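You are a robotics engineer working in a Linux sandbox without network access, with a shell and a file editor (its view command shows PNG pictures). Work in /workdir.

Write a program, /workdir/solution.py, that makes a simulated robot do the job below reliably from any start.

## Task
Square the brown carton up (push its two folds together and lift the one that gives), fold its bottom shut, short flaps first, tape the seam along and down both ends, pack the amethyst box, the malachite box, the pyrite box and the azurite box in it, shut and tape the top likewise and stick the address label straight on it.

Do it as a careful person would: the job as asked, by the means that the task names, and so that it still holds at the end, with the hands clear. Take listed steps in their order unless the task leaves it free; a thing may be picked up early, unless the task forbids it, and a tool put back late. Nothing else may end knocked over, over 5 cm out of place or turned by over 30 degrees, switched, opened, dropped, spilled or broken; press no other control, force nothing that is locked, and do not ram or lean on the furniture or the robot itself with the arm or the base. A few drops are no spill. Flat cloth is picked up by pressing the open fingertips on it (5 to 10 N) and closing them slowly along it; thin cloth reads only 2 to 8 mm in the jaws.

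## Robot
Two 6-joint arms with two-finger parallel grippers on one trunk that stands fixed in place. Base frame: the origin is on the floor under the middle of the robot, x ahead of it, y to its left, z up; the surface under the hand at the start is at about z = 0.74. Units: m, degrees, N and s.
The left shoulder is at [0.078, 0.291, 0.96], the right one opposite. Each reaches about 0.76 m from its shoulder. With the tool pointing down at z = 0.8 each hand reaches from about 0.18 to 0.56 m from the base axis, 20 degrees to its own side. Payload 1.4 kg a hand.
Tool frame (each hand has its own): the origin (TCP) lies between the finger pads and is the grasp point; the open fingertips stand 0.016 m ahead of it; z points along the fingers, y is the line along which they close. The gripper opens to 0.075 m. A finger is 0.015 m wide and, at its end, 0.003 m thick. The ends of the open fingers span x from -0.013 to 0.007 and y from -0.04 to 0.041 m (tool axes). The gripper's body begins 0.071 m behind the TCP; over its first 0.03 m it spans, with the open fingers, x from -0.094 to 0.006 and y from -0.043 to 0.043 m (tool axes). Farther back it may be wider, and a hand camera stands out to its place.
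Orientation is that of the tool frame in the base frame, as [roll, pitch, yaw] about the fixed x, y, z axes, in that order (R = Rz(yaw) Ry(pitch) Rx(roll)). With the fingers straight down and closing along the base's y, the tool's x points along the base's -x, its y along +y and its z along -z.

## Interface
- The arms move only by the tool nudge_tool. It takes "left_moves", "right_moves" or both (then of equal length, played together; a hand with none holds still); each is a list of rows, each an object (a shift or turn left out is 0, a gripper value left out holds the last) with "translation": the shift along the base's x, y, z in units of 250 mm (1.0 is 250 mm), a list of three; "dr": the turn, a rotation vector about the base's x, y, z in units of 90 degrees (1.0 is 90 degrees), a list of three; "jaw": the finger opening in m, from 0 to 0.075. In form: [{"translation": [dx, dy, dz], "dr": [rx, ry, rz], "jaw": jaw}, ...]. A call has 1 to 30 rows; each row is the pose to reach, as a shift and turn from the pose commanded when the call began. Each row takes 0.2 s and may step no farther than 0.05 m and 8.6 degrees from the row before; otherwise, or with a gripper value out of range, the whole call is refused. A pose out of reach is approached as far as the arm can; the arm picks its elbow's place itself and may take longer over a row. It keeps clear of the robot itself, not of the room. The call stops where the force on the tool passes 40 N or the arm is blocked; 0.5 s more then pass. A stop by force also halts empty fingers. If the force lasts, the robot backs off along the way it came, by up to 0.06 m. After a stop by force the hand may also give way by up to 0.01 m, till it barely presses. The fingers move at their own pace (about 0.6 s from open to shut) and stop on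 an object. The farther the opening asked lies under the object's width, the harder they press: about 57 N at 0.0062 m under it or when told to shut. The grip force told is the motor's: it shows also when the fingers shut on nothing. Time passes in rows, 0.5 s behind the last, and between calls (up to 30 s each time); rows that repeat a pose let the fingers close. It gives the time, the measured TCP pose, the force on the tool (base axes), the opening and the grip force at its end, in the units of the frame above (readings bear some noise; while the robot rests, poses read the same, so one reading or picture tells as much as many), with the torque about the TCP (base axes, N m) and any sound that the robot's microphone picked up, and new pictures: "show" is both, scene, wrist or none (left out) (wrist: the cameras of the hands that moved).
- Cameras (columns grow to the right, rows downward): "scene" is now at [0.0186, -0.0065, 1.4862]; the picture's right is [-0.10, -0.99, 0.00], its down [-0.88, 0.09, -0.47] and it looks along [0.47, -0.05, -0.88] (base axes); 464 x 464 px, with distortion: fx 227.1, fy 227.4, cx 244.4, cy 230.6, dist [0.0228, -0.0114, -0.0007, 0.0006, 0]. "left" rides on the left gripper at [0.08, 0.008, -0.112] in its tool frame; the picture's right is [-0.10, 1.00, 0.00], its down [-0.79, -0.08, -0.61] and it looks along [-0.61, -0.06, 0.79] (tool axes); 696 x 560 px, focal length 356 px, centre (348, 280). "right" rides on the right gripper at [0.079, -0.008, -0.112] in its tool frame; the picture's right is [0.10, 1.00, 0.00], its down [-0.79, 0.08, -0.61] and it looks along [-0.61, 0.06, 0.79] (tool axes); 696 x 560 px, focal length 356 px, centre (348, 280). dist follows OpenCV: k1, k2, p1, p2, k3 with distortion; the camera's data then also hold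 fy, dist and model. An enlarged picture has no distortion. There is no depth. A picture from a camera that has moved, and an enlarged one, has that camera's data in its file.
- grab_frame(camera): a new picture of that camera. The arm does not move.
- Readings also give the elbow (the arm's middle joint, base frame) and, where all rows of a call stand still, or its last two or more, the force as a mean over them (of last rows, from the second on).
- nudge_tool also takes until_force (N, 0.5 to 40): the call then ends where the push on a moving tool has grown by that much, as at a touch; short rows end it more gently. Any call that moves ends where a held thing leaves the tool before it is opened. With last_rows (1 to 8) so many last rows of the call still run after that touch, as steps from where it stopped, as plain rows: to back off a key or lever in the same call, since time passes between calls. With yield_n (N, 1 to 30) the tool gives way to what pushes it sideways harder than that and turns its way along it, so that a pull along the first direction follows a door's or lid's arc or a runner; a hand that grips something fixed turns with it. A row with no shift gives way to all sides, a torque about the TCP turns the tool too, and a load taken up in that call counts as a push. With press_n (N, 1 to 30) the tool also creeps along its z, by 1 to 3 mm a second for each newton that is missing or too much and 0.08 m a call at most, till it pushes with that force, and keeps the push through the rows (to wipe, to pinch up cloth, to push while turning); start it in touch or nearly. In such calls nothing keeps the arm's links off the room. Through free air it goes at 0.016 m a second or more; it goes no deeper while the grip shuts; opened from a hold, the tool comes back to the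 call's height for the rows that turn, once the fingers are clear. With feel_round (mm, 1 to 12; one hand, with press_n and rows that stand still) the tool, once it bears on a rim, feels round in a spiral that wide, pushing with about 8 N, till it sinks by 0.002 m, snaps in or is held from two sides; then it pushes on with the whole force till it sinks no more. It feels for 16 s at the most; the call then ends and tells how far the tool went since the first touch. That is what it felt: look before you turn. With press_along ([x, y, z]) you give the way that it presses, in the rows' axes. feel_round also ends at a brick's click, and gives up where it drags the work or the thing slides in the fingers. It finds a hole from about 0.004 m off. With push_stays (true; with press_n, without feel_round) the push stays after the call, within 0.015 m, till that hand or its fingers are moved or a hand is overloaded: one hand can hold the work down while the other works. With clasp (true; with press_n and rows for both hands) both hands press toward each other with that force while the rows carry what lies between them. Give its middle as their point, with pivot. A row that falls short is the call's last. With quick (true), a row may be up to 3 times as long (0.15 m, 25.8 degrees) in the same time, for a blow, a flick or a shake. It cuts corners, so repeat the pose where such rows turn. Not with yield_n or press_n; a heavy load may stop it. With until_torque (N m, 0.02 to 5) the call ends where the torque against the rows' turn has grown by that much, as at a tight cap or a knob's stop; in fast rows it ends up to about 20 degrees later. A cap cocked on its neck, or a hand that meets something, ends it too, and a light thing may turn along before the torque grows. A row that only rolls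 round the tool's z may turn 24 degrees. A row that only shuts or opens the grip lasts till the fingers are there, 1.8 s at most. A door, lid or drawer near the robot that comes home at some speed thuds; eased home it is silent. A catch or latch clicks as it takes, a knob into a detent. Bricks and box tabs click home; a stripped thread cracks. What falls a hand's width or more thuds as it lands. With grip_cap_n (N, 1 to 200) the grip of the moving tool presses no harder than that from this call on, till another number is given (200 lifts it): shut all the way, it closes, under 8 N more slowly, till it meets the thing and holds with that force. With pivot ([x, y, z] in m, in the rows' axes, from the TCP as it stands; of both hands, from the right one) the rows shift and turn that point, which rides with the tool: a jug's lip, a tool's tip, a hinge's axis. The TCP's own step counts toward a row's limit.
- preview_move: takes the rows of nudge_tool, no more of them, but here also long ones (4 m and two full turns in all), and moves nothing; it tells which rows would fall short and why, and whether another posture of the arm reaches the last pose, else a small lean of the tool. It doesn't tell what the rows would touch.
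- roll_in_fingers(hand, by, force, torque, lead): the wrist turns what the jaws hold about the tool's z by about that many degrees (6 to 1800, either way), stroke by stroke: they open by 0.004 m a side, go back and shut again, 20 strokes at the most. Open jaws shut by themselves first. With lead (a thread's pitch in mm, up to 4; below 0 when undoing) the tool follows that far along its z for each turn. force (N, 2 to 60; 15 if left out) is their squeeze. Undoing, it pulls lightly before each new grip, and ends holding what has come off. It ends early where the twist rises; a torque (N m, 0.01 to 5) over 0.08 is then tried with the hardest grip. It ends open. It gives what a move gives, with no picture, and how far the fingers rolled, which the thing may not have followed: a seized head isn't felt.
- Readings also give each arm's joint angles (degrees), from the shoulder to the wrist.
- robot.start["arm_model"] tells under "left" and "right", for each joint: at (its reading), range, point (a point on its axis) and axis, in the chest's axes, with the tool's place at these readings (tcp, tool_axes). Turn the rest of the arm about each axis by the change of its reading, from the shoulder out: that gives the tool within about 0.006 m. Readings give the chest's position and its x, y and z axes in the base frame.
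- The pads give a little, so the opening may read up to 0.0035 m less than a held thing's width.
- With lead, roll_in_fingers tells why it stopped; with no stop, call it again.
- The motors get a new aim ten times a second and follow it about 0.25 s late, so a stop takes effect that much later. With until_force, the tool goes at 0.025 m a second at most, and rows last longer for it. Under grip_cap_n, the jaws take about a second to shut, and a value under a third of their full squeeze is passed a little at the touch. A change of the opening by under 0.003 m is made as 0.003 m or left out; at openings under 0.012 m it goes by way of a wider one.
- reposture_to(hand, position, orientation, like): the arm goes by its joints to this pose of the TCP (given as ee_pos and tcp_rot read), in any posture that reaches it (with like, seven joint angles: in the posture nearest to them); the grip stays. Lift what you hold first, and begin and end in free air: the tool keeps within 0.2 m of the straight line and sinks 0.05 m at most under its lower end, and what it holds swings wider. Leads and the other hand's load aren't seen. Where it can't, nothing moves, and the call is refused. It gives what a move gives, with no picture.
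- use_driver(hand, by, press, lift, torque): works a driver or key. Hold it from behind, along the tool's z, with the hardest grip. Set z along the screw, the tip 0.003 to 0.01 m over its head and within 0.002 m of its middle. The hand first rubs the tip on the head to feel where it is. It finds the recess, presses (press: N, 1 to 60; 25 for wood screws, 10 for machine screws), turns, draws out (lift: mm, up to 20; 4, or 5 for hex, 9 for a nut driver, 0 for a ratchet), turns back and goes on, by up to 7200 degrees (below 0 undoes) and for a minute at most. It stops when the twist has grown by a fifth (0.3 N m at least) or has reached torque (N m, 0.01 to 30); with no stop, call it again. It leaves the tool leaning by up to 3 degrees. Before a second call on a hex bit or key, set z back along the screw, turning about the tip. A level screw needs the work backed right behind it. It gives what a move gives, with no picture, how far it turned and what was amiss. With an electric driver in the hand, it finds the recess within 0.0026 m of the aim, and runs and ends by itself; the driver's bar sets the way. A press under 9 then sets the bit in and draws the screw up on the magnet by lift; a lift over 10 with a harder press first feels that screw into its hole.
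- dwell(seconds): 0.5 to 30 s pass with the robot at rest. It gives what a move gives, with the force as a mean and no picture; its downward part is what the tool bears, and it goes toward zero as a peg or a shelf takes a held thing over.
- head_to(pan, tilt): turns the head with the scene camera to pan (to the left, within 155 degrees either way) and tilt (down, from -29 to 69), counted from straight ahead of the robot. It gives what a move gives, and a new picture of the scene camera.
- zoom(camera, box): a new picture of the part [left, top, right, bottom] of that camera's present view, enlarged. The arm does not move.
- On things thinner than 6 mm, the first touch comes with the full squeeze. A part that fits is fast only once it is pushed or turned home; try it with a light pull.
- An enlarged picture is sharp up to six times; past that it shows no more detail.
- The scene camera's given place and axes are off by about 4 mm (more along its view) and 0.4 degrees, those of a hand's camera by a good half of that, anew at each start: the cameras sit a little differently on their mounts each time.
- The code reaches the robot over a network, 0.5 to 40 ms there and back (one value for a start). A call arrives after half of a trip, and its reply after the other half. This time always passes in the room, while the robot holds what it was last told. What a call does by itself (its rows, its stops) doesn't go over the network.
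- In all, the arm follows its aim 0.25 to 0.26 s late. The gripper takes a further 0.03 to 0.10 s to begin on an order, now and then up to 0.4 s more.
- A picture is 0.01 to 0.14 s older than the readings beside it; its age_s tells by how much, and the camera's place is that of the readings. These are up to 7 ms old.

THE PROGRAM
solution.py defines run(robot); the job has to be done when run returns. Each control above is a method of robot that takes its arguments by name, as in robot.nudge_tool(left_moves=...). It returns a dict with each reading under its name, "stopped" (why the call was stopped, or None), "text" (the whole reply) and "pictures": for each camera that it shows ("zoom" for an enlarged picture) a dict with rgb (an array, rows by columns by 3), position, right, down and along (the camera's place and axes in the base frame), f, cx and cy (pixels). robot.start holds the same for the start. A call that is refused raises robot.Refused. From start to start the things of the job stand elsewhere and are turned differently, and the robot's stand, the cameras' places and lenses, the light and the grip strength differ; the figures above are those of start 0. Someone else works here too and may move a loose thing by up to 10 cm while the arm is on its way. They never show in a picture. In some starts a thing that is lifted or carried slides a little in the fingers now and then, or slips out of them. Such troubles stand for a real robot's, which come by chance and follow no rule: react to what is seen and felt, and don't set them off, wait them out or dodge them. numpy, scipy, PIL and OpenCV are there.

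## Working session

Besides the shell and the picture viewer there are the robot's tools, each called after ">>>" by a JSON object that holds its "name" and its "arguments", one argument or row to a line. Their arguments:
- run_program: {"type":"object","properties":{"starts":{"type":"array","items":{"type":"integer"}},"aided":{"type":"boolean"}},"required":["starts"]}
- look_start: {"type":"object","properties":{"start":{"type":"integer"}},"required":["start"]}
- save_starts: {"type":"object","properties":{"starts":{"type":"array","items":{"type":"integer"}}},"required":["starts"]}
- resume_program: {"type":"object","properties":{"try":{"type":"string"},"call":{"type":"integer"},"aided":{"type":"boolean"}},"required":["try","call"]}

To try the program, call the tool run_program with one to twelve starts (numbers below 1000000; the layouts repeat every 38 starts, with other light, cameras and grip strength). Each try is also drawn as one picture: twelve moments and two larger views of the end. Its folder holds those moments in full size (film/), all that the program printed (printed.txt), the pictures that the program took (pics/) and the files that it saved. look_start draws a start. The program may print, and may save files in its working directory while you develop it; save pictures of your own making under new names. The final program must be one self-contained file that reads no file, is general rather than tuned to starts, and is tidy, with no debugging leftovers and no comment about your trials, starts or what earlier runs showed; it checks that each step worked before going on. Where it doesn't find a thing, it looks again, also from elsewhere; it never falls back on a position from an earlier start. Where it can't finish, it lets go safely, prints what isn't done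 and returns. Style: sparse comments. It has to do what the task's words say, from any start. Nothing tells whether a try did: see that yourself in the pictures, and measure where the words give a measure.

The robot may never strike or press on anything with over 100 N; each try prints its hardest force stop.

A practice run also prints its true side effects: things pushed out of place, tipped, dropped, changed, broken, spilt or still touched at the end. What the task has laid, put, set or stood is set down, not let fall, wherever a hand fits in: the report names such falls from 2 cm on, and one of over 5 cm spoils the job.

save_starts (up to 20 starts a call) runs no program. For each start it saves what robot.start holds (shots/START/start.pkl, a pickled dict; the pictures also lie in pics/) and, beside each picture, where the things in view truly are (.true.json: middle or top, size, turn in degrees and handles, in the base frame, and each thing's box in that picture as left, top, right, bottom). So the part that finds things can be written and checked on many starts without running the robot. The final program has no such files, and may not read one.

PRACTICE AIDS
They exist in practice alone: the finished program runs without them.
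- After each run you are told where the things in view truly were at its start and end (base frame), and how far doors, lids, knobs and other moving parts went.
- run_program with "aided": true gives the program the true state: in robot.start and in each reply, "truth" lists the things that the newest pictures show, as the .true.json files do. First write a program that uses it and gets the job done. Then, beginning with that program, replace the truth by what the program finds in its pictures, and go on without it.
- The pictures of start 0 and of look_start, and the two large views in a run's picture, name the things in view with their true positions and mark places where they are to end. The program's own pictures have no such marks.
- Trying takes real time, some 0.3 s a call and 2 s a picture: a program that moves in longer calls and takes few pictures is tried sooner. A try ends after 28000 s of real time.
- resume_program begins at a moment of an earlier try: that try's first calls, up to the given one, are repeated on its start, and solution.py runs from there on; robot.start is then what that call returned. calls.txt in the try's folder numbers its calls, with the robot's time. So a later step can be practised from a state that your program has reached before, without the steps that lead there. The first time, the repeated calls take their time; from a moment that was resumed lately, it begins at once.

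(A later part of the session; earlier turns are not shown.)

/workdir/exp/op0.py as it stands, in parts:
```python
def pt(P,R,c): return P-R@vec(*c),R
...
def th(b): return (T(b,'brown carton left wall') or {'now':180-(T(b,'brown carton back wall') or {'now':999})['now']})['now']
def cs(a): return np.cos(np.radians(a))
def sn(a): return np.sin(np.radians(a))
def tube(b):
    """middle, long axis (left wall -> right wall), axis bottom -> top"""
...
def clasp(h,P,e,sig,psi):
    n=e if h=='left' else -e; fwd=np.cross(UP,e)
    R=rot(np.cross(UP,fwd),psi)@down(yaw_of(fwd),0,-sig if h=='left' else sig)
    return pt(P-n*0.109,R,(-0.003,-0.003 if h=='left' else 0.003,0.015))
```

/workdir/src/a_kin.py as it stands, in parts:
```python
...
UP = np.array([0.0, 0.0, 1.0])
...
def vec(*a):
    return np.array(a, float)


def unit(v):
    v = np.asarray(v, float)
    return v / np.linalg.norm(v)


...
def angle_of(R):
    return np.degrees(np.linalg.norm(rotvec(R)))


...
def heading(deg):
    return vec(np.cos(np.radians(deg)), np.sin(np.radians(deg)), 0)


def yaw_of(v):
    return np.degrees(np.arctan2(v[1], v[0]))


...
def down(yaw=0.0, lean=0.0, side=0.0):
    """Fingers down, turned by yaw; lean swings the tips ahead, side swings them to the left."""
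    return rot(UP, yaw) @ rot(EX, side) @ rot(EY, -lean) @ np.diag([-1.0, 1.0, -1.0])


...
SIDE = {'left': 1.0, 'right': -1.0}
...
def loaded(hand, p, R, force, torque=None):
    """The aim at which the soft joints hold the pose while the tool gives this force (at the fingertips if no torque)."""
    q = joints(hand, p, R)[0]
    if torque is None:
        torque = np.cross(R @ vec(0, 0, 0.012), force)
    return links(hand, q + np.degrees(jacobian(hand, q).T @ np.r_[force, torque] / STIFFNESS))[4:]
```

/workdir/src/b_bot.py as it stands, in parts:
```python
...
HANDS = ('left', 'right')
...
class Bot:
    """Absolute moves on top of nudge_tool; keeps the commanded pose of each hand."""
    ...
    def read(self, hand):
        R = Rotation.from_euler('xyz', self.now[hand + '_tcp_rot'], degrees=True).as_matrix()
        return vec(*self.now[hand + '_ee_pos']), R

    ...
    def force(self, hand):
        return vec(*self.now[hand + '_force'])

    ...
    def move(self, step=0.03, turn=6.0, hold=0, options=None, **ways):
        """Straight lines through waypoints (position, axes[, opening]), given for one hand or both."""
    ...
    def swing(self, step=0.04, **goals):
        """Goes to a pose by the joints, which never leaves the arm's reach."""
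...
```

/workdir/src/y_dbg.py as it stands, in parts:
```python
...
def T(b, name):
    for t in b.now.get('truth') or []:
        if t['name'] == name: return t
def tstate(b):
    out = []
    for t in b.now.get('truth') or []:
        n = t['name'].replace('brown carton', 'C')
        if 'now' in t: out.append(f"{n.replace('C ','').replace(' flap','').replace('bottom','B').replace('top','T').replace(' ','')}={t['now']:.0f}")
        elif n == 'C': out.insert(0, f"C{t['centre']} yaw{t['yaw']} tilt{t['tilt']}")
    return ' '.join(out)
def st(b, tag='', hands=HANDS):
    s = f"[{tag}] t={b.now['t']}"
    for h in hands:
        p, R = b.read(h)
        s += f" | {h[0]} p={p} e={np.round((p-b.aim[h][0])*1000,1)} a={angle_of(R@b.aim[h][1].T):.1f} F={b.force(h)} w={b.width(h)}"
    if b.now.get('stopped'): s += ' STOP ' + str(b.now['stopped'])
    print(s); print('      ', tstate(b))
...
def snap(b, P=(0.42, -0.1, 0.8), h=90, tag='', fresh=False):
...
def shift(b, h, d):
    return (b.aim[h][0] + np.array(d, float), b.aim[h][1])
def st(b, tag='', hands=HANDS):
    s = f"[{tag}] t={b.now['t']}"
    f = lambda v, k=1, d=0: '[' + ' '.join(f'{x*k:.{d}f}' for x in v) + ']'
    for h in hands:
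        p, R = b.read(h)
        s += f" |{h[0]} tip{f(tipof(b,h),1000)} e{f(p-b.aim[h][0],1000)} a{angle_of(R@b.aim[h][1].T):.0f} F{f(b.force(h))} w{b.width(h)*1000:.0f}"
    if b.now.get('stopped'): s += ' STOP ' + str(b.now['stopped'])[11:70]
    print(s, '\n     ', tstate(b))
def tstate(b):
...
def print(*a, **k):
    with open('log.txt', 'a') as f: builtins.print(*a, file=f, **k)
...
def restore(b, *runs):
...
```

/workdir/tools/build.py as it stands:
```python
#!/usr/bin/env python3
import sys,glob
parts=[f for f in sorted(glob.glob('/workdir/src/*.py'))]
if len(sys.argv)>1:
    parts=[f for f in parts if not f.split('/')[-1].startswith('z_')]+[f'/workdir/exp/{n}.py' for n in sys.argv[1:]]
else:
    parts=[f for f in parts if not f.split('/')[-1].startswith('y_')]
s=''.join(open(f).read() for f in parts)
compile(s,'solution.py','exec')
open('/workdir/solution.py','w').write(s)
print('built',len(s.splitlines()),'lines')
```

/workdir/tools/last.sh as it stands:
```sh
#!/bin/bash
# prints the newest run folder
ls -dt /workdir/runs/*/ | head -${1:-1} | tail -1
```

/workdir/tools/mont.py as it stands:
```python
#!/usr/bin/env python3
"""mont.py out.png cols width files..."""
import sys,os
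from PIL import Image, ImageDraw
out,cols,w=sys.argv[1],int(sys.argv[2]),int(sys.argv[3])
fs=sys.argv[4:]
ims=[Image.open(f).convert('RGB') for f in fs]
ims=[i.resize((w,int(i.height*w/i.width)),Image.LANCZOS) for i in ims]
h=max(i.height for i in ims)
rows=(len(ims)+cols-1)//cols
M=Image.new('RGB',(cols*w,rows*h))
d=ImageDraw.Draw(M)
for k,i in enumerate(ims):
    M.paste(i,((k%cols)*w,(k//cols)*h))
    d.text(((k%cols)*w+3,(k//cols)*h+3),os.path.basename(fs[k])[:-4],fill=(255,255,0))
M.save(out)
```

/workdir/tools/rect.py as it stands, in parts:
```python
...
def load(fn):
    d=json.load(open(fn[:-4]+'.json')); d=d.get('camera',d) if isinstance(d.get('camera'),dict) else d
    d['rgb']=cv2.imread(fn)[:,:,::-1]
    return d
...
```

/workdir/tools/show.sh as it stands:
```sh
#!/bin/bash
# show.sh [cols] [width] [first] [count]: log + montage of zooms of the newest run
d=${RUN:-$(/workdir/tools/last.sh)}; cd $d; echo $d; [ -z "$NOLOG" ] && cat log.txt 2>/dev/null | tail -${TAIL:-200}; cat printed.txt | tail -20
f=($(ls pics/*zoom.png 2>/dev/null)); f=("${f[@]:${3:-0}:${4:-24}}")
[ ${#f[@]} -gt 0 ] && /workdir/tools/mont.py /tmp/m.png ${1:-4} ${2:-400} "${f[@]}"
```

>>> {"name": "run_program", "arguments": {
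  "starts": [4,45],
  "aided": true
}}

```text
start 4: the program ran to its end; ended at 98 s after 70 calls; force stops 0; side effects: none; picture: runs/034_start4/film.png
truly, at the start (base frame, m): brown carton middle [0.43, -0.035, 0.742], turned -90.0 degrees; amethyst box middle [0.335, 0.172, 0.757], turned -85.0 degrees; brown carton inside top [0.387, -0.035, 0.813], turned -90.0 degrees; malachite box middle [0.328, 0.37, 0.757], turned -53.0 degrees; pyrite box middle [0.577, 0.111, 0.757], turned 16.0 degrees; azurite box middle [0.462, 0.319, 0.757], turned -9.0 degrees; address label middle [0.56, 0.22, 0.815], turned -90.0 degrees; brown carton left bottom flap middle [0.35, 0.0, 0.748], turned to 0.0 degrees (shut 90.0, open 0.0); brown carton front bottom flap middle [0.346, -0.035, 0.742], turned to 0.0 degrees (shut 90.0, open 0.0); brown carton left wall middle [0.429, 0.0, 0.748], turned to 2.0 degrees (shut 90.0, open 0.0); brown carton back bottom flap middle [0.346, -0.175, 0.751], turned to 0.0 degrees (shut 90.0, open 0.0); brown carton back wall middle [0.43, -0.175, 0.751], turned to 178.0 degrees (shut 90.0, open 0.0); brown carton left top flap middle [0.509, 0.0, 0.748], turned to 0.0 degrees (shut 90.0, open 0.0); brown carton front top flap middle [0.513, -0.035, 0.742], turned to 0.0 degrees (shut 90.0, open 0.0); label feeder middle [0.586, 0.22, 0.777], turned -90.0 degrees; brown carton back top flap middle [0.513, -0.175, 0.751], turned to 0.0 degrees (shut 90.0, open 0.0)
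truly, at the end (base frame, m): brown carton middle [0.43, -0.035, 0.742], turned -90.0 degrees; amethyst box middle [0.335, 0.172, 0.757], turned -85.0 degrees; brown carton inside top [0.387, -0.035, 0.813], turned -90.0 degrees; malachite box middle [0.328, 0.37, 0.757], turned -53.0 degrees; pyrite box middle [0.577, 0.111, 0.757], turned 16.0 degrees; azurite box middle [0.462, 0.319, 0.757], turned -9.0 degrees; address label middle [0.56, 0.22, 0.815], turned -90.0 degrees; brown carton right bottom flap middle [0.35, -0.21, 0.744], turned to -0.0 degrees (shut 90.0, open 0.0); brown carton right wall middle [0.43, -0.21, 0.744], turned to 2.0 degrees (shut 90.0, open 0.0); brown carton back bottom flap middle [0.346, -0.175, 0.751], turned to 0.0 degrees (shut 90.0, open 0.0); brown carton back wall middle [0.43, -0.175, 0.751], turned to 178.0 degrees (shut 90.0, open 0.0); red tape gun middle [0.464, -0.406, 0.769], turned 10.0 degrees; brown carton right top flap middle [0.51, -0.21, 0.744], turned to -0.0 degrees (shut 90.0, open 0.0); label feeder middle [0.586, 0.22, 0.777], turned -90.0 degrees; brown carton back top flap middle [0.513, -0.175, 0.751], turned to 0.0 degrees (shut 90.0, open 0.0); brown carton front bottom flap middle [0.346, -0.035, 0.742], turned to 0.0 degrees (shut 90.0, open 0.0)
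truly, parts that move: brown carton left bottom flap turns from 90 (shut) to 0 (open) degrees: 0 at the start, 0 to 0 on the way, 0 at the end; brown carton front bottom flap turns from 90 (shut) to 0 (open) degrees: 0 at the start, 0 to 0 on the way, 0 at the end; brown carton left wall turns from 90 (shut) to 0 (open) degrees: 2 at the start, 2 to 2 on the way, 2 at the end; brown carton back bottom flap turns from 90 (shut) to 0 (open) degrees: 0 at the start, 0 to 0 on the way, 0 at the end; brown carton back wall turns from 90 (shut) to 0 (open) degrees: 178 at the start, 178 to 178 on the way, 178 at the end; brown carton left top flap turns from 90 (shut) to 0 (open) degrees: 0 at the start, 0 to 0 on the way, 0 at the end; brown carton front top flap turns from 90 (shut) to 0 (open) degrees: 0 at the start, 0 to 0 on the way, 0 at the end; brown carton back top flap turns from 90 (shut) to 0 (open) degrees: 0 at the start, 0 to 0 on the way, 0 at the end

start 45: the program ran to its end; ended at 97 s after 70 calls; force stops 0; side effects: none; picture: runs/034_start45/film.png
truly, at the start (base frame, m): amethyst box middle [0.317, 0.057, 0.757], turned 73.0 degrees; brown carton inside top [0.517, -0.192, 0.813], turned 103.0 degrees; malachite box middle [0.416, 0.266, 0.757], turned 102.0 degrees; pyrite box middle [0.625, -0.034, 0.757], turned -27.0 degrees; azurite box middle [0.45, 0.115, 0.757], turned 156.0 degrees; address label middle [0.581, 0.079, 0.815], turned -86.0 degrees; brown carton back top flap middle [0.362, -0.085, 0.751], turned to 0.0 degrees (shut 90.0, open 0.0); brown carton right top flap middle [0.358, -0.05, 0.744], turned to -0.0 degrees (shut 90.0, open 0.0); brown carton front top flap middle [0.394, -0.221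, 0.742], turned to 0.0 degrees (shut 90.0, open 0.0); brown carton back wall middle [0.444, -0.066, 0.751], turned to 178.0 degrees (shut 90.0, open 0.0); brown carton left top flap middle [0.406, -0.255, 0.748], turned to 0.0 degrees (shut 90.0, open 0.0); brown carton right wall middle [0.435, -0.031, 0.744], turned to 2.0 degrees (shut 90.0, open 0.0); brown carton left wall middle [0.484, -0.236, 0.748], turned to 2.0 degrees (shut 90.0, open 0.0); brown carton right bottom flap middle [0.513, -0.013, 0.744], turned to -0.0 degrees (shut 90.0, open 0.0); brown carton back bottom flap middle [0.525, -0.046, 0.751], turned to 0.0 degrees (shut 90.0, open 0.0); label feeder middle [0.607, 0.081, 0.777], turned -86.0 degrees
truly, at the end (base frame, m): brown carton middle [0.476, -0.202, 0.742], turned 103.0 degrees; amethyst box middle [0.317, 0.057, 0.757], turned 73.0 degrees; brown carton inside top [0.517, -0.192, 0.813], turned 103.0 degrees; malachite box middle [0.416, 0.266, 0.757], turned 102.0 degrees; pyrite box middle [0.625, -0.034, 0.757], turned -27.0 degrees; azurite box middle [0.45, 0.115, 0.757], turned 156.0 degrees; address label middle [0.581, 0.079, 0.815], turned -86.0 degrees; brown carton left top flap middle [0.406, -0.255, 0.748], turned to 0.0 degrees (shut 90.0, open 0.0); brown carton front top flap middle [0.394, -0.221, 0.742], turned to 0.0 degrees (shut 90.0, open 0.0); brown carton left wall middle [0.484, -0.236, 0.748], turned to 2.0 degrees (shut 90.0, open 0.0); brown carton back top flap middle [0.362, -0.085, 0.751], turned to 0.0 degrees (shut 90.0, open 0.0); brown carton left bottom flap middle [0.562, -0.218, 0.748], turned to 0.0 degrees (shut 90.0, open 0.0); brown carton front bottom flap middle [0.558, -0.182, 0.742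], turned to 0.0 degrees (shut 90.0, open 0.0); red tape gun middle [0.479, -0.491, 0.769], turned 34.0 degrees; brown carton back wall middle [0.444, -0.066, 0.751], turned to 178.0 degrees (shut 90.0, open 0.0); brown carton right top flap middle [0.358, -0.05, 0.744], turned to -0.0 degrees (shut 90.0, open 0.0)
truly, parts that move: brown carton back top flap turns from 90 (shut) to 0 (open) degrees: 0 at the start, 0 to 0 on the way, 0 at the end; brown carton right top flap turns from 90 (shut) to 0 (open) degrees: -0 at the start, -0 to -0 on the way, -0 at the end; brown carton front top flap turns from 90 (shut) to 0 (open) degrees: 0 at the start, 0 to 0 on the way, 0 at the end; brown carton back wall turns from 90 (shut) to 0 (open) degrees: 178 at the start, 178 to 178 on the way, 178 at the end; brown carton left top flap turns from 90 (shut) to 0 (open) degrees: 0 at the start, 0 to 0 on the way, 0 at the end; brown carton right wall turns from 90 (shut) to 0 (open) degrees: 2 at the start, 2 to 2 on the way, 2 at the end; brown carton left wall turns from 90 (shut) to 0 (open) degrees: 2 at the start, 2 to 2 on the way, 2 at the end; brown carton right bottom flap turns from 90 (shut) to 0 (open) degrees: -0 at the start, -0 to -0 on the way, -0 at the end
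```

```bash
cd /workdir && cat > /tmp/r.py <<'EOF'
import pickle,glob,numpy as np,cv2
np.set_printoptions(precision=2,suppress=True,linewidth=200)
img=np.full((4*200,6*260,3),255,np.uint8); row=0
for f in sorted(glob.glob('/workdir/runs/*/fr.pkl')):
    d=pickle.load(open(f,'rb'))
    for h in ('left','right'):
        qc=np.array([x[h][0] for x in d]); q=np.array([x[h][4] for x in d]); ep=np.array([x[h][3]-x[h][2] for x in d])*1000
        e=(q-qc)[1:]; dq=np.diff(qc,axis=0)
        print(f[14:25],h,'pos err mean',ep.mean(0),'sd',ep.std(0))
        for j in range(6):
            up=e[dq[:,j]>1.5,j]; dn=e[dq[:,j]<-1.5,j]
            print('    j',j,'up %.2f±%.2f  down %.2f±%.2f'%(up.mean(),up.std(),dn.mean(),dn.std()),end=';' if j%3<2 else '\n')
            ox,oy=j*260+130,row*200+100
            cv2.line(img,(ox-120,oy),(ox+120,oy),(200,200,200)); cv2.line(img,(ox,oy-90),(ox,oy+90),(200,200,200))
            for a,c in zip(dq[:,j],e[:,j]): cv2.circle(img,(int(ox+np.arcsinh(a)*25),int(oy-c*50)),2,(200,0,0),-1)
        row+=1
cv2.imwrite('/tmp/m.png',img)
EOF
python3 /tmp/r.py
```

```text
034_start4/ left pos err mean [-0.18 -0.18 -0.04] sd [1.02 0.91 1.31]
    j 0 up -0.15±0.17  down 0.20±0.16;    j 1 up -0.31±0.19  down 0.27±0.19;    j 2 up -0.34±0.24  down 0.36±0.29
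    j 3 up -0.24±0.24  down 0.34±0.33;    j 4 up -0.27±0.16  down 0.36±0.24;    j 5 up -0.23±0.21  down 0.30±0.21
034_start4/ right pos err mean [-0.09 -0.24 -0.48] sd [1.14 0.89 1.56]
    j 0 up -0.25±0.15  down 0.18±0.13;    j 1 up -0.34±0.20  down 0.35±0.18;    j 2 up -0.22±0.26  down 0.45±0.28
    j 3 up -0.38±0.30  down 0.25±0.30;    j 4 up -0.24±0.14  down 0.37±0.18;    j 5 up -0.32±0.26  down 0.28±0.17
034_start45 left pos err mean [-0.11  0.05 -0.09] sd [0.93 1.05 1.3 ]
    j 0 up -0.17±0.20  down 0.21±0.24;    j 1 up -0.32±0.23  down 0.23±0.26;    j 2 up -0.29±0.23  down 0.45±0.35
    j 3 up -0.33±0.28  down 0.21±0.31;    j 4 up -0.28±0.16  down 0.30±0.18;    j 5 up -0.19±0.19  down 0.15±0.18
034_start45 right pos err mean [-0.13  0.01 -0.55] sd [1.01 0.96 1.23]
    j 0 up -0.14±0.16  down 0.23±0.14;    j 1 up -0.31±0.16  down 0.35±0.22;    j 2 up -0.32±0.17  down 0.38±0.23
    j 3 up -0.23±0.16  down 0.22±0.31;    j 4 up -0.26±0.19  down 0.33±0.15;    j 5 up -0.33±0.21  down 0.21±0.15
```

View /tmp/m.png

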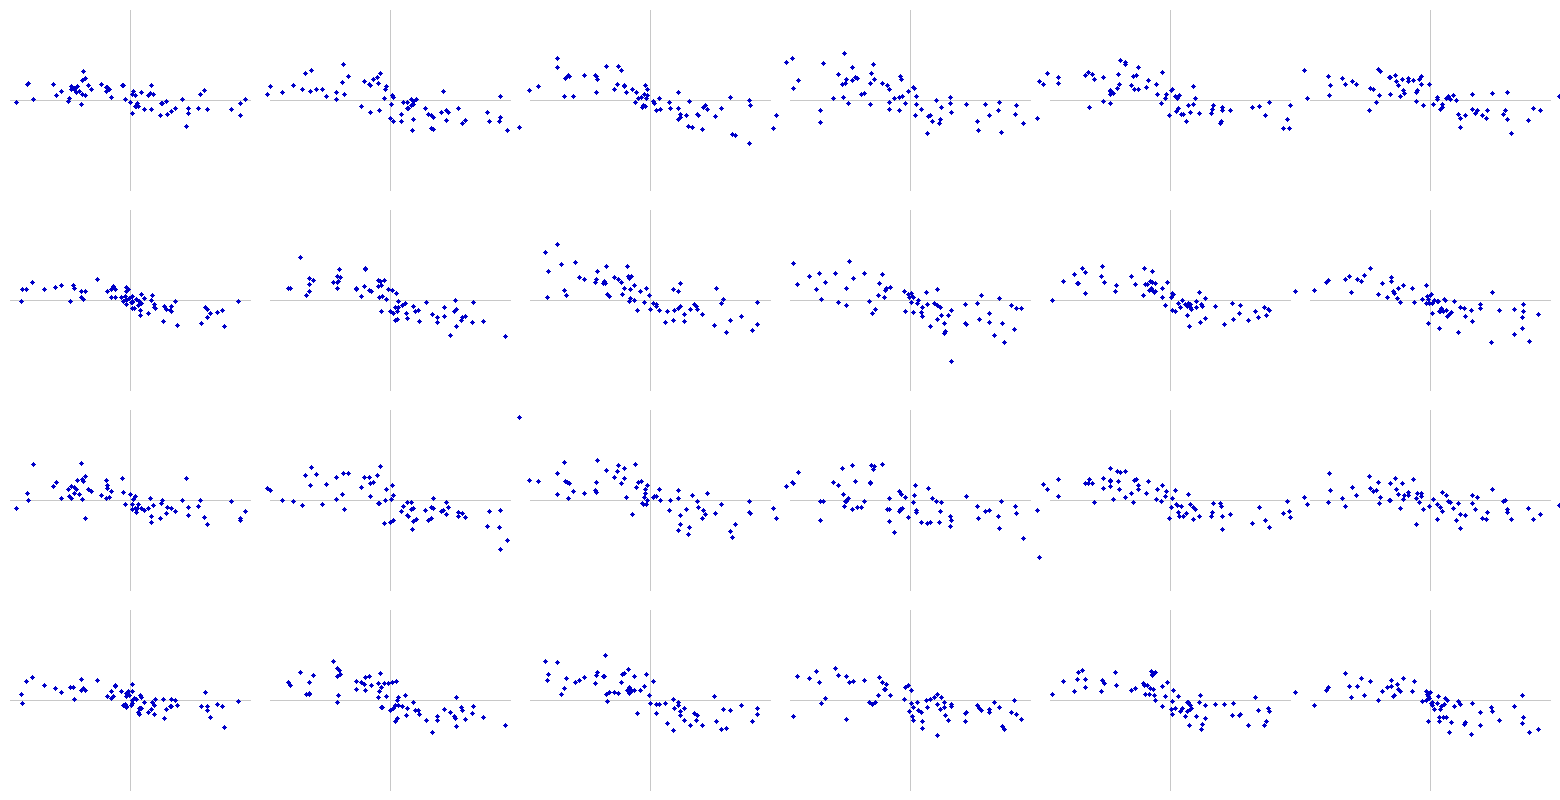

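```bash
cd /workdir && cat >> src/b_bot.py <<'EOF'

    def settle(self, *hands):
        """In free air: takes up what the hands rest off their aims."""
        goals = {h: self.aim[h] for h in hands}
        off = [h for h in hands if np.linalg.norm(self.read(h)[0] - goals[h][0]) > 0.0025
               or angle_of(self.read(h)[1] @ goals[h][1].T) > 1.5]
        for h in off:
            self.aim[h] = self.read(h)
        if off:
            self.move(**{h: [goals[h]] for h in off})
EOF
cat >> exp/op0.py <<'EOF'
def mv(b,g,**k): return b.move(**{h:[v] for h,v in g.items()},**k)
def fold_pose(H,n,a,R,r=0.052,f=2.0,h=None):
    P=H+n*(r*sn(a)-0.007*cs(a))+UP*(r*cs(a)+0.007*sn(a))
    return loaded(h,*pt(P,R,(-0.003,0,0.013)),(n*cs(a)-UP*sn(a))*f*np.clip(a/45,0,1))
EOF
cat > exp/cl2.py <<'EOF'

def run(robot):
    b=Bot(robot); restore(b,'028_start4','030_start4')
    m,e,a=tube(b); e=heading(yaw_of(e)); fwd=np.cross(UP,e); C=(0.42,-0.15,0.88)
    P=m-fwd*0.033; sig=35
    def both(P,psi,f,off=0): return {h:loaded(h,*clasp(h,P-(e if h=='left' else -e)*off,e,sig,psi),(e if h=='left' else -e)*f+UP*0.35*(f>1)) for h in HANDS}
    g=both(P+UP*0.1,-35,0,0.04); b.swing(**{h:(*g[h],0) for h in g})
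    mv(b,both(P,-35,0,0.015)); b.settle(*HANDS); st(b,'pre')
    mv(b,both(P,-35,3.5),step=0.01); st(b,'clasp')
    P=P+fwd*0.03
    for z,psi in ((0.06,-35),(0.11,-25),(0.11,-5),(0.078,-5)):
        mv(b,both(P+UP*z,psi,3.5),step=0.015,turn=5); print(z,psi,tube(b),th(b))
    mv(b,both(P+UP*z,psi,0,0.03),step=0.01); snap(b,C,70,'free',True)
    H={h:vec(*T(b,f'brown carton {h} bottom flap')['pivot']) for h in HANDS}; e=unit(H['right']-H['left']); fwd=np.cross(UP,e); n={'left':e,'right':-e}
    sh=lambda a:{h:fold_pose(H[h]-fwd*0.02,n[h],a,down(yaw_of(fwd),8,-15*SIDE[h]),h=h) for h in HANDS}
    g=sh(-25); b.move(**{h:[(b.aim[h][0]+UP*0.04,b.aim[h][1]),g[h]] for h in g}); b.settle(*HANDS)
    for a in (0,20,40,60,80,100,120,140):
        mv(b,sh(a),step=0.01); st(b,f'{a}')
        if a in (60,140): snap(b,C,70,'',True)
    b.move(**{h:[shift(b,h,UP*0.04),shift(b,h,UP*0.11-n[h]*0.06)] for h in HANDS},step=0.01); snap(b,C,70,'free',True)
EOF
python3 tools/build.py op0 cl2
```

```text
built 426 lines
```

>>> {"name": "resume_program", "arguments": {
  "try": "030_start4",
  "call": 50,
  "aided": true
}}

```text
start 4: the program ran to its end; ended at 74 s after 28 calls; force stops 0; side effects: none; picture: runs/035_start4/film.png
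truly, at the start (base frame, m): brown carton middle [0.43, -0.035, 0.742], turned -90.0 degrees; amethyst box middle [0.335, 0.172, 0.757], turned -85.0 degrees; brown carton inside top [0.387, -0.035, 0.813], turned -90.0 degrees; malachite box middle [0.328, 0.37, 0.757], turned -53.0 degrees; pyrite box middle [0.577, 0.111, 0.757], turned 16.0 degrees; azurite box middle [0.462, 0.319, 0.757], turned -9.0 degrees; address label middle [0.56, 0.22, 0.815], turned -90.0 degrees; brown carton left bottom flap middle [0.35, 0.0, 0.748], turned to 0.0 degrees (shut 90.0, open 0.0); brown carton front bottom flap middle [0.346, -0.035, 0.742], turned to 0.0 degrees (shut 90.0, open 0.0); brown carton left wall middle [0.429, 0.0, 0.748], turned to 2.0 degrees (shut 90.0, open 0.0); brown carton back bottom flap middle [0.346, -0.175, 0.751], turned to 0.0 degrees (shut 90.0, open 0.0); brown carton back wall middle [0.43, -0.175, 0.751], turned to 178.0 degrees (shut 90.0, open 0.0); brown carton left top flap middle [0.509, 0.0, 0.748], turned to 0.0 degrees (shut 90.0, open 0.0); brown carton front top flap middle [0.513, -0.035, 0.742], turned to 0.0 degrees (shut 90.0, open 0.0); label feeder middle [0.586, 0.22, 0.777], turned -90.0 degrees; brown carton back top flap middle [0.513, -0.175, 0.751], turned to 0.0 degrees (shut 90.0, open 0.0)
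truly, at the end (base frame, m): brown carton middle [0.346, -0.204, 0.859], turned -83.0 degrees; amethyst box middle [0.335, 0.172, 0.757], turned -85.0 degrees; brown carton inside top [0.417, -0.195, 0.901], turned -83.0 degrees; pyrite box middle [0.577, 0.111, 0.757], turned 16.0 degrees; azurite box middle [0.462, 0.319, 0.757], turned -9.0 degrees; address label middle [0.56, 0.22, 0.815], turned -90.0 degrees; brown carton right bottom flap middle [0.428, -0.273, 0.92], turned to 62.3 degrees (shut 90.0, open 0.0); brown carton left bottom flap middle [0.406, -0.097, 0.939], turned to 7.6 degrees (shut 90.0, open 0.0); brown carton front bottom flap middle [0.346, -0.204, 0.943], turned to 0.0 degrees (shut 90.0, open 0.0); brown carton right wall middle [0.43, -0.305, 0.859], turned to 87.4 degrees (shut 90.0, open 0.0); brown carton left wall middle [0.406, -0.092, 0.859], turned to 87.4 degrees (shut 90.0, open 0.0); brown carton back bottom flap middle [0.49, -0.193, 0.943], turned to -1.1 degrees (shut 90.0, open 0.0); brown carton back wall middle [0.489, -0.193, 0.859], turned to 92.6 degrees (shut 90.0, open 0.0); brown carton left top flap middle [0.406, -0.093, 0.779], turned to 0.7 degrees (shut 90.0, open 0.0); brown carton right top flap middle [0.43, -0.305, 0.779], turned to -0.0 degrees (shut 90.0, open 0.0); brown carton front top flap middle [0.347, -0.204, 0.775], turned to 0.8 degrees (shut 90.0, open 0.0)
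truly, parts that move: brown carton left bottom flap turns from 90 (shut) to 0 (open) degrees: 0 at the start, 0 to 21.6 on the way, 7.6 at the end; brown carton front bottom flap turns from 90 (shut) to 0 (open) degrees: 0 at the start, 0 to 0 on the way, 0 at the end; brown carton left wall turns from 90 (shut) to 0 (open) degrees: 2 at the start, 2 to 89 on the way, 87.4 at the end; brown carton back bottom flap turns from 90 (shut) to 0 (open) degrees: 0 at the start, -5 to 0 on the way, -1.1 at the end; brown carton back wall turns from 90 (shut) to 0 (open) degrees: 178 at the start, 91 to 178 on the way, 92.6 at the end; brown carton left top flap turns from 90 (shut) to 0 (open) degrees: 0 at the start, 0 to 0.7 on the way, 0.7 at the end; brown carton front top flap turns from 90 (shut) to 0 (open) degrees: 0 at the start, 0 to 0.8 on the way, 0.8 at the end; brown carton back top flap turns from 90 (shut) to 0 (open) degrees: 0 at the start, 0 to 0.3 on the way, 0.3 at the end
```

```bash
cd /workdir && tools/show.sh 4 400 -4
```

```text
/workdir/runs/035_start4/
[pre] t=50.5 |l tip[390 -32 810] e[-0 0 -2] a0 F[0 -1 1] w0 |r tip[391 -282 809] e[-2 2 -3] a1 F[2 0 -2] w0 
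      C[0.423, -0.157, 0.742] y-89 t0 W 89/89/91 B(l/r/f/b) -0/-0/0/0 T(l/r/f/b) 1/-0/?/?
[clasp] t=51.9 |l tip[392 -51 815] e[1 15 -13] a4 F[-1 5 0] w0 |r tip[391 -269 810] e[5 -13 -6] a3 F[1 -6 -0] w0 
      C[0.427, -0.156, 0.742] y-89 t0 W 88/88/92 B(l/r/f/b) -0/-0/0/0 T(l/r/f/b) 1/-0/?/?
0.06 -35 (array([ 0.452 , -0.1565,  0.852 ]), array([ 0.01, -1.  ,  0.05]), array([ 0.9487,  0.    , -0.3162])) 85.8
0.11 -25 (array([ 0.4385, -0.158 ,  0.886 ]), array([ 0.03, -1.  ,  0.06]), array([ 0.5852, -0.0338, -0.8102])) 85.6
0.11 -5 (array([ 0.417 , -0.1595,  0.879 ]), array([ 0.07, -1.  ,  0.05]), array([ 0.0114, -0.0454, -0.9989])) 84.5
0.078 -5 (array([ 0.419 , -0.1595,  0.859 ]), array([ 0.09, -1.  ,  0.  ]), array([ 0.,  0., -1.])) 84.3
[free] t=59.0 |l tip[418 -18 881] e[-1 -0 -7] a1 F[-2 1 0] w0 |r tip[420 -297 887] e[-2 2 -2] a1 F[3 -1 -0] w0 
      C[0.347, -0.158, 0.859] y-85 t90 W 84/84/96 B(l/r/f/b) -0/-0/0/0 T(l/r/f/b) 1/-0/?/?
[0] t=62.8 |l tip[389 -48 949] e[-1 1 -3] a0 F[-4 2 -1] w0 |r tip[409 -274 950] e[-0 -1 -2] a0 F[-2 0 -2] w0 
      C[0.347, -0.16, 0.859] y-85 t90 W 84/84/96 B(l/r/f/b) 0/-0/0/0 T(l/r/f/b) 1/-0/?/?
[20] t=63.9 |l tip[390 -56 949] e[-2 14 -3] a3 F[4 -0 3] w0 |r tip[410 -263 951] e[3 -11 -0] a2 F[-2 -3 -1] w0 
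      C[0.348, -0.162, 0.859] y-84 t90 W 84/84/96 B(l/r/f/b) 7/8/0/0 T(l/r/f/b) 1/-0/?/?
[40] t=65.1 |l tip[391 -61 943] e[-2 27 2] a5 F[1 3 4] w0 |r tip[410 -253 946] e[5 -19 3] a4 F[2 -5 4] w0 
      C[0.348, -0.162, 0.859] y-84 t90 W 84/84/96 B(l/r/f/b) 14/20/0/0 T(l/r/f/b) 1/-0/?/?
[60] t=66.0 |l tip[392 -63 933] e[-1 35 7] a6 F[-1 8 4] w0 |r tip[410 -239 938] e[6 -17 9] a4 F[2 -4 6] w0 
      C[0.348, -0.162, 0.859] y-84 t90 W 84/84/96 B(l/r/f/b) 20/41/0/-2 T(l/r/f/b) 1/-0/?/?
[] t=66.0 |l tip[392 -63 933] e[-1 35 7] a6 F[-1 8 4] w0 |r tip[410 -239 938] e[6 -17 9] a4 F[2 -4 6] w0 
      C[0.348, -0.162, 0.859] y-84 t90 W 84/84/96 B(l/r/f/b) 20/41/0/-2 T(l/r/f/b) 1/-0/0/0
[80] t=67.1 |l tip[393 -60 922] e[-0 42 15] a7 F[-2 11 5] w0 |r tip[410 -230 927] e[7 -13 15] a4 F[-0 -4 7] w0 
      C[0.348, -0.162, 0.859] y-84 t90 W 84/84/96 B(l/r/f/b) 22/60/0/-5 T(l/r/f/b) 1/-0/0/0
[100] t=68.0 |l tip[396 -72 905] e[3 28 17] a4 F[0 4 10] w0 |r tip[407 -228 901] e[4 -10 8] a3 F[3 -2 4] w0 
      C[0.349, -0.183, 0.859] y-85 t90 W 87/87/93 B(l/r/f/b) 11/96/0/-1 T(l/r/f/b) 1/-0/0/0
[120] t=69.0 |l tip[396 -76 894] e[4 17 24] a2 F[1 2 11] w0 |r tip[406 -227 888] e[3 -3 13] a2 F[0 -1 5] w0 
      C[0.348, -0.189, 0.859] y-84 t90 W 87/87/93 B(l/r/f/b) 10/106/0/-1 T(l/r/f/b) 1/-0/1/0
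[140] t=70.0 |l tip[397 -78 893] e[6 3 37] a3 F[4 1 14] w0 |r tip[407 -234 870] e[2 2 10] a1 F[2 1 2] w0 
      C[0.348, -0.191, 0.859] y-85 t90 W 87/87/93 B(l/r/f/b) 6/122/0/-1 T(l/r/f/b) 1/-0/1/0
[] t=70.0 |l tip[397 -78 893] e[6 3 37] a3 F[4 1 14] w0 |r tip[407 -234 870] e[2 2 10] a1 F[2 1 2] w0 
      C[0.348, -0.191, 0.859] y-85 t90 W 87/87/93 B(l/r/f/b) 6/122/0/-1 T(l/r/f/b) 1/-0/1/0
[free] t=73.4 |l tip[386 -22 957] e[1 -1 -9] a1 F[-2 1 -2] w0 |r tip[409 -295 972] e[-1 1 1] a1 F[-4 0 -3] w0 
      C[0.346, -0.204, 0.859] y-83 t90 W 87/87/93 B(l/r/f/b) 8/62/0/-1 T(l/r/f/b) 1/-0/1/?
```

View /tmp/m.png

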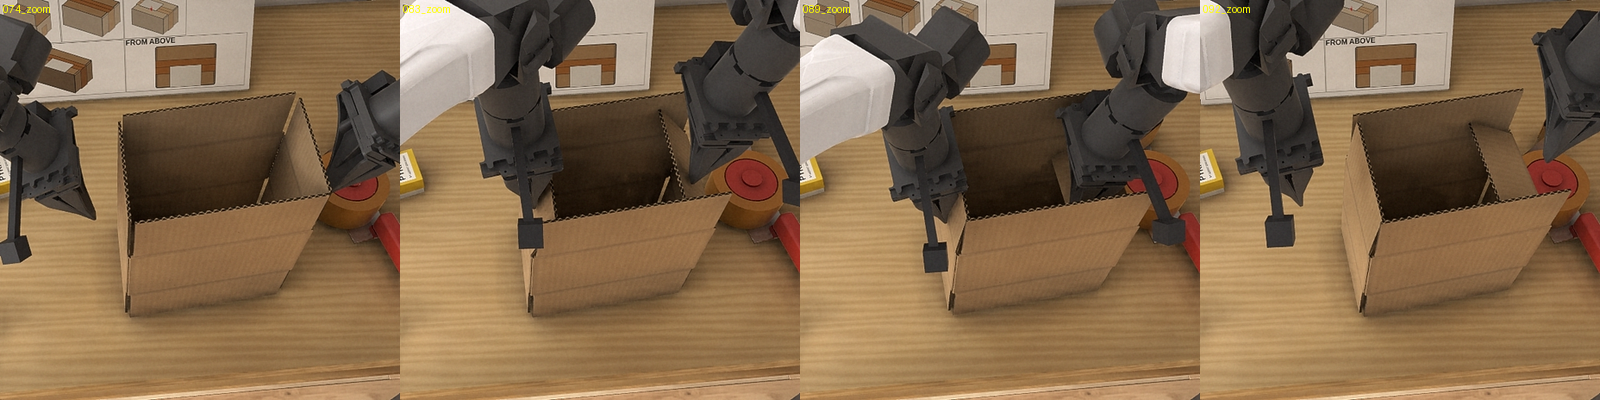

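```bash
cd /workdir && grep -n "" runs/035_start4/calls.txt | sed -n 56,66p | tr '\n' ';'; cat > exp/fl2.py <<'EOF'

def run(robot):
    b=Bot(robot); restore(b,'028_start4','030_start4','035_start4'); C=(0.42,-0.15,0.88)
    H={h:vec(*T(b,f'brown carton {h} bottom flap')['pivot']) for h in HANDS}; e=unit(H['right']-H['left']); fwd=np.cross(UP,e); n={'left':e,'right':-e}
    cc=(-0.003,0,0.013)
    def P(h,a,r): return H[h]-fwd*0.025+n[h]*(r*sn(a)-0.006*cs(a))+UP*(r*cs(a)+0.006*sn(a))
    def sh(a,f,r=0.056):
        return {h:loaded(h,*pt(P(h,a,r),down(yaw_of(fwd),8,-np.interp(a,[90,140],[22,0])*SIDE[h]),cc),(n[h]*cs(a)-UP*sn(a))*f) for h in HANDS}
    def log(tag):
        s=''
        for h in HANDS:
            d=at(b,h,cc)-H[h]; s+=f' {h[0]} in {d@n[h]*1000:.0f} up {d[2]*1000:.0f} F({b.force(h)@n[h]:.0f},{b.force(h)[2]:.0f})'
        print(tag,s,tstate(b)[:75])
    g=sh(-20,0); b.move(**{h:[(b.aim[h][0]+UP*0.04,b.aim[h][1]),g[h]] for h in g}); b.settle(*HANDS)
    for a,f in ((0,1),(2,2),(5,3),(12,4),(25,4),(40,4),(60,4),(80,4),(100,4),(120,4),(135,4),(150,4),(160,5)):
        mv(b,sh(a,f,np.interp(a,[110,150],[0.056,0.045])),step=0.01); log(f'{a} {f}')
    snap(b,C,70,'',True)
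    for k in range(2):
        for a,f in ((130,0),(110,0),(90,0),(70,0),(50,0),(100,2),(130,3),(155,4)):
            mv(b,sh(a,f,0.047),step=0.01); log(f'{a} {f}')
    for a,f in ((130,0),(100,0),(70,0),(40,0)): mv(b,sh(a,f,0.047),step=0.01); log(f'{a} {f}')
    b.move(**{h:[shift(b,h,UP*0.04),shift(b,h,UP*0.06-n[h]*0.06)] for h in HANDS},step=0.01); snap(b,C,70,'free',True)
EOF
python3 tools/build.py op0 fl2
```

```text
56:56 54.8 s nudge_tool;57:57 56.3 s nudge_tool;58:58 57.5 s nudge_tool;59:59 59.0 s nudge_tool;60:60 59.1 s grab_frame;61:61 59.1 s zoom;62:62 60.9 s nudge_tool;63:63 61.6 s nudge_tool;64:64 62.8 s nudge_tool;65:65 63.9 s nudge_tool;66:66 65.1 s nudge_tool;built 428 lines
```

>>> {"name": "resume_program", "arguments": {
  "try": "035_start4",
  "call": 61,
  "aided": true
}}

```text
start 4: the program ran to its end; ended at 102 s after 40 calls; force stops 0; side effects: none; picture: runs/036_start4/film.png
truly, at the start (base frame, m): brown carton middle [0.43, -0.035, 0.742], turned -90.0 degrees; amethyst box middle [0.335, 0.172, 0.757], turned -85.0 degrees; brown carton inside top [0.387, -0.035, 0.813], turned -90.0 degrees; malachite box middle [0.328, 0.37, 0.757], turned -53.0 degrees; pyrite box middle [0.577, 0.111, 0.757], turned 16.0 degrees; azurite box middle [0.462, 0.319, 0.757], turned -9.0 degrees; address label middle [0.56, 0.22, 0.815], turned -90.0 degrees; brown carton left bottom flap middle [0.35, 0.0, 0.748], turned to 0.0 degrees (shut 90.0, open 0.0); brown carton front bottom flap middle [0.346, -0.035, 0.742], turned to 0.0 degrees (shut 90.0, open 0.0); brown carton left wall middle [0.429, 0.0, 0.748], turned to 2.0 degrees (shut 90.0, open 0.0); brown carton back bottom flap middle [0.346, -0.175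, 0.751], turned to 0.0 degrees (shut 90.0, open 0.0); brown carton back wall middle [0.43, -0.175, 0.751], turned to 178.0 degrees (shut 90.0, open 0.0); brown carton left top flap middle [0.509, 0.0, 0.748], turned to 0.0 degrees (shut 90.0, open 0.0); brown carton front top flap middle [0.513, -0.035, 0.742], turned to 0.0 degrees (shut 90.0, open 0.0); label feeder middle [0.586, 0.22, 0.777], turned -90.0 degrees; brown carton back top flap middle [0.513, -0.175, 0.751], turned to 0.0 degrees (shut 90.0, open 0.0)
truly, at the end (base frame, m): brown carton middle [0.346, -0.165, 0.859], turned -84.0 degrees; amethyst box middle [0.335, 0.172, 0.757], turned -85.0 degrees; brown carton inside top [0.417, -0.158, 0.901], turned -84.0 degrees; malachite box middle [0.328, 0.37, 0.757], turned -53.0 degrees; pyrite box middle [0.577, 0.111, 0.757], turned 16.0 degrees; azurite box middle [0.462, 0.319, 0.757], turned -9.0 degrees; address label middle [0.56, 0.22, 0.815], turned -90.0 degrees; brown carton left bottom flap middle [0.409, -0.091, 0.898], turned to 97.9 degrees (shut 90.0, open 0.0); brown carton right bottom flap middle [0.426, -0.233, 0.898], turned to 98.2 degrees (shut 90.0, open 0.0); brown carton left wall middle [0.408, -0.055, 0.859], turned to 87.2 degrees (shut 90.0, open 0.0); brown carton right wall middle [0.428, -0.268, 0.859], turned to 87.2 degrees (shut 90.0, open 0.0); brown carton front bottom flap middle [0.345, -0.166, 0.943], turned to -1.5 degrees (shut 90.0, open 0.0); brown carton back bottom flap middle [0.49, -0.158, 0.943], turned to -1.5 degrees (shut 90.0, open 0.0); brown carton back wall middle [0.49, -0.158, 0.859], turned to 92.8 degrees (shut 90.0, open 0.0); brown carton left top flap middle [0.408, -0.056, 0.779],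 turned to 0.7 degrees (shut 90.0, open 0.0); brown carton right top flap middle [0.428, -0.268, 0.779], turned to -0.0 degrees (shut 90.0, open 0.0)
truly, parts that move: brown carton left bottom flap turns from 90 (shut) to 0 (open) degrees: 0 at the start, 0 to 167.4 on the way, 97.9 at the end; brown carton front bottom flap turns from 90 (shut) to 0 (open) degrees: 0 at the start, -2 to 0 on the way, -1.5 at the end; brown carton left wall turns from 90 (shut) to 0 (open) degrees: 2 at the start, 2 to 89 on the way, 87.2 at the end; brown carton back bottom flap turns from 90 (shut) to 0 (open) degrees: 0 at the start, -2.3 to 0 on the way, -1.5 at the end; brown carton back wall turns from 90 (shut) to 0 (open) degrees: 178 at the start, 91 to 178 on the way, 92.8 at the end; brown carton left top flap turns from 90 (shut) to 0 (open) degrees: 0 at the start, 0 to 0.7 on the way, 0.7 at the end; brown carton front top flap turns from 90 (shut) to 0 (open) degrees: 0 at the start, 0 to 0.7 on the way, 0.7 at the end; brown carton back top flap turns from 90 (shut) to 0 (open) degrees: 0 at the start, 0 to 0 on the way, 0 at the end
```

```bash
cd /workdir && tools/show.sh 4 400 -2 | sed 's/C\[[^]]*\] y-8[0-9] t90//'
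```

```text
/workdir/runs/036_start4/
0 1  l in -3 up 63 F(-3,-2) r in -4 up 56 F(-1,0)  W 84/84/96 B(l/r/f/b) 2/2/0/0 T(l/r/f/b) 1
2 2  l in 0 up 64 F(2,1) r in -2 up 57 F(-2,1)  W 84/84/96 B(l/r/f/b) 5/4/0/0 T(l/r/f/b) 1
5 3  l in 3 up 64 F(-1,-0) r in 1 up 57 F(-3,0)  W 84/84/96 B(l/r/f/b) 7/7/0/0 T(l/r/f/b) 1
12 4  l in 9 up 63 F(-5,-3) r in 7 up 55 F(-4,2)  W 84/84/96 B(l/r/f/b) 13/12/0/0 T(l/r/f/b)
25 4  l in 18 up 60 F(-6,1) r in 15 up 54 F(-5,2)  W 84/84/96 B(l/r/f/b) 22/21/0/0 T(l/r/f/b)
40 4  l in 29 up 53 F(-7,1) r in 27 up 48 F(-5,6)  W 84/84/96 B(l/r/f/b) 35/35/-1/-1 T(l/r/f/
60 4  l in 42 up 41 F(-5,3) r in 41 up 35 F(-4,3)  W 85/85/95 B(l/r/f/b) 53/55/-2/-2 T(l/r/f/
80 4  l in 51 up 21 F(3,6) r in 49 up 19 F(-1,3)  W 87/87/93 B(l/r/f/b) 76/75/-2/-2 T(l/r/f/
100 4  l in 51 up -3 F(3,5) r in 51 up -4 F(1,3)  W 87/87/93 B(l/r/f/b) 102/102/-2/-2 T(l/r/
120 4  l in 45 up -20 F(-6,0) r in 45 up -20 F(1,4)  W 87/87/93 B(l/r/f/b) 120/122/-2/-2 T(l/r/
   !! reach left -4 [48. 72. 15. 92. 97. 52.]
135 4  l in 36 up -30 F(5,2) r in 37 up -29 F(1,2)  W 87/87/93 B(l/r/f/b) 135/135/-2/? T(l/r/f
   !! reach left -3 [48. 68. 22. 89. 98. 52.]
150 4  l in 26 up -36 F(0,-0) r in 28 up -35 F(2,2)  W 87/87/93 B(l/r/f/b) 147/147/-2/? T(l/r/f
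   !! reach left 2 [47. 64. 32. 86. 99. 51.]
160 5  l in 10 up -43 F(9,2) r in 15 up -40 F(3,-0)  W 87/87/93 B(l/r/f/b) 167/163/-2/? T(l/r/f
[] t=74.7 |l tip[385 -65 857] e[4 -23 6] a5 F[5 -8 2] w0 |r tip[402 -252 860] e[2 16 3] a3 F[-1 3 -0] w0 
       W 87/87/93 B(l/r/f/b) 167/163/-2/? T(l/r/f/b) 1/-0/1/?
   !! reach left 1 [48. 62. 30. 79. 94. 53.]
130 0  l in 42 up -17 F(-5,0) r in 41 up -25 F(1,1)  W 87/87/93 B(l/r/f/b) 122/130/-2/-2 T(l/r/
110 0  l in 49 up -7 F(5,1) r in 48 up -12 F(1,-1)  W 87/87/93 B(l/r/f/b) 110/112/-2/-2 T(l/r/
90 0  l in 48 up 8 F(2,1) r in 45 up 4 F(-1,0)  W 87/87/93 B(l/r/f/b) 94/95/-2/-2 T(l/r/f/
70 0  l in 44 up 20 F(4,-0) r in 41 up 18 F(1,-2)  W 87/87/93 B(l/r/f/b) 94/95/-2/-2 T(l/r/f/
50 0  l in 33 up 35 F(-0,-1) r in 31 up 32 F(0,-1)  W 87/87/93 B(l/r/f/b) 94/95/-2/-2 T(l/r/f/
100 2  l in 40 up -0 F(-1,2) r in 40 up -1 F(-2,2)  W 87/87/93 B(l/r/f/b) 103/102/-2/-2 T(l/r/
   !! reach left 2 [48. 63. 31. 82. 95. 52.]
130 3  l in 32 up -20 F(-4,1) r in 33 up -23 F(-1,2)  W 87/87/93 B(l/r/f/b) 132/132/-2/-2 T(l/r/
   !! reach left 2 [47. 63. 31. 83. 96. 52.]
155 4  l in 16 up -37 F(5,2) r in 19 up -36 F(3,3)  W 87/87/93 B(l/r/f/b) 160/156/-2/? T(l/r/f
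   !! reach left 1 [48. 62. 30. 79. 94. 53.]
130 0  l in 43 up -20 F(-4,0) r in 42 up -26 F(0,0)  W 87/87/93 B(l/r/f/b) 124/130/-2/-2 T(l/r/
110 0  l in 50 up -6 F(6,3) r in 48 up -11 F(1,0)  W 87/87/93 B(l/r/f/b) 109/110/-2/-2 T(l/r/
90 0  l in 50 up 7 F(3,-0) r in 47 up 5 F(-1,-1)  W 87/87/93 B(l/r/f/b) 93/93/-2/-2 T(l/r/f/
70 0  l in 43 up 20 F(1,0) r in 41 up 20 F(1,-1)  W 87/87/93 B(l/r/f/b) 93/93/-2/-2 T(l/r/f/
50 0  l in 35 up 35 F(-3,-2) r in 32 up 33 F(1,-0)  W 87/87/93 B(l/r/f/b) 93/93/-2/-2 T(l/r/f/
100 2  l in 40 up -1 F(-6,-0) r in 42 up -2 F(0,1)  W 87/87/93 B(l/r/f/b) 104/102/-2/-2 T(l/r/
   !! reach left 2 [48. 63. 31. 82. 95. 52.]
130 3  l in 32 up -22 F(-2,1) r in 33 up -24 F(1,2)  W 87/87/93 B(l/r/f/b) 136/133/-2/-2 T(l/r/
   !! reach left 2 [47. 63. 31. 83. 96. 52.]
155 4  l in 16 up -36 F(6,1) r in 19 up -37 F(2,2)  W 87/87/93 B(l/r/f/b) 161/157/-2/? T(l/r/f
   !! reach left 1 [48. 62. 30. 79. 94. 53.]
130 0  l in 44 up -16 F(-3,1) r in 41 up -26 F(-0,2)  W 87/87/93 B(l/r/f/b) 120/130/-2/-2 T(l/r/
100 0  l in 49 up 1 F(5,2) r in 48 up -3 F(0,1)  W 87/87/93 B(l/r/f/b) 101/102/-2/-2 T(l/r/
70 0  l in 44 up 24 F(5,1) r in 42 up 20 F(-1,-1)  W 87/87/93 B(l/r/f/b) 98/98/-2/-2 T(l/r/f/
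40 0  l in 28 up 42 F(3,1) r in 26 up 38 F(0,-2)  W 87/87/93 B(l/r/f/b) 98/98/-2/-2 T(l/r/f/
[free] t=101.5 |l tip[384 -24 1001] e[1 -2 1] a1 F[4 -4 2] w0 |r tip[404 -302 1001] e[-2 -1 1] a1 F[-4 0 -2] w0 
       W 87/87/93 B(l/r/f/b) 98/98/-2/-2 T(l/r/f/b) 1/-0/?/?
```

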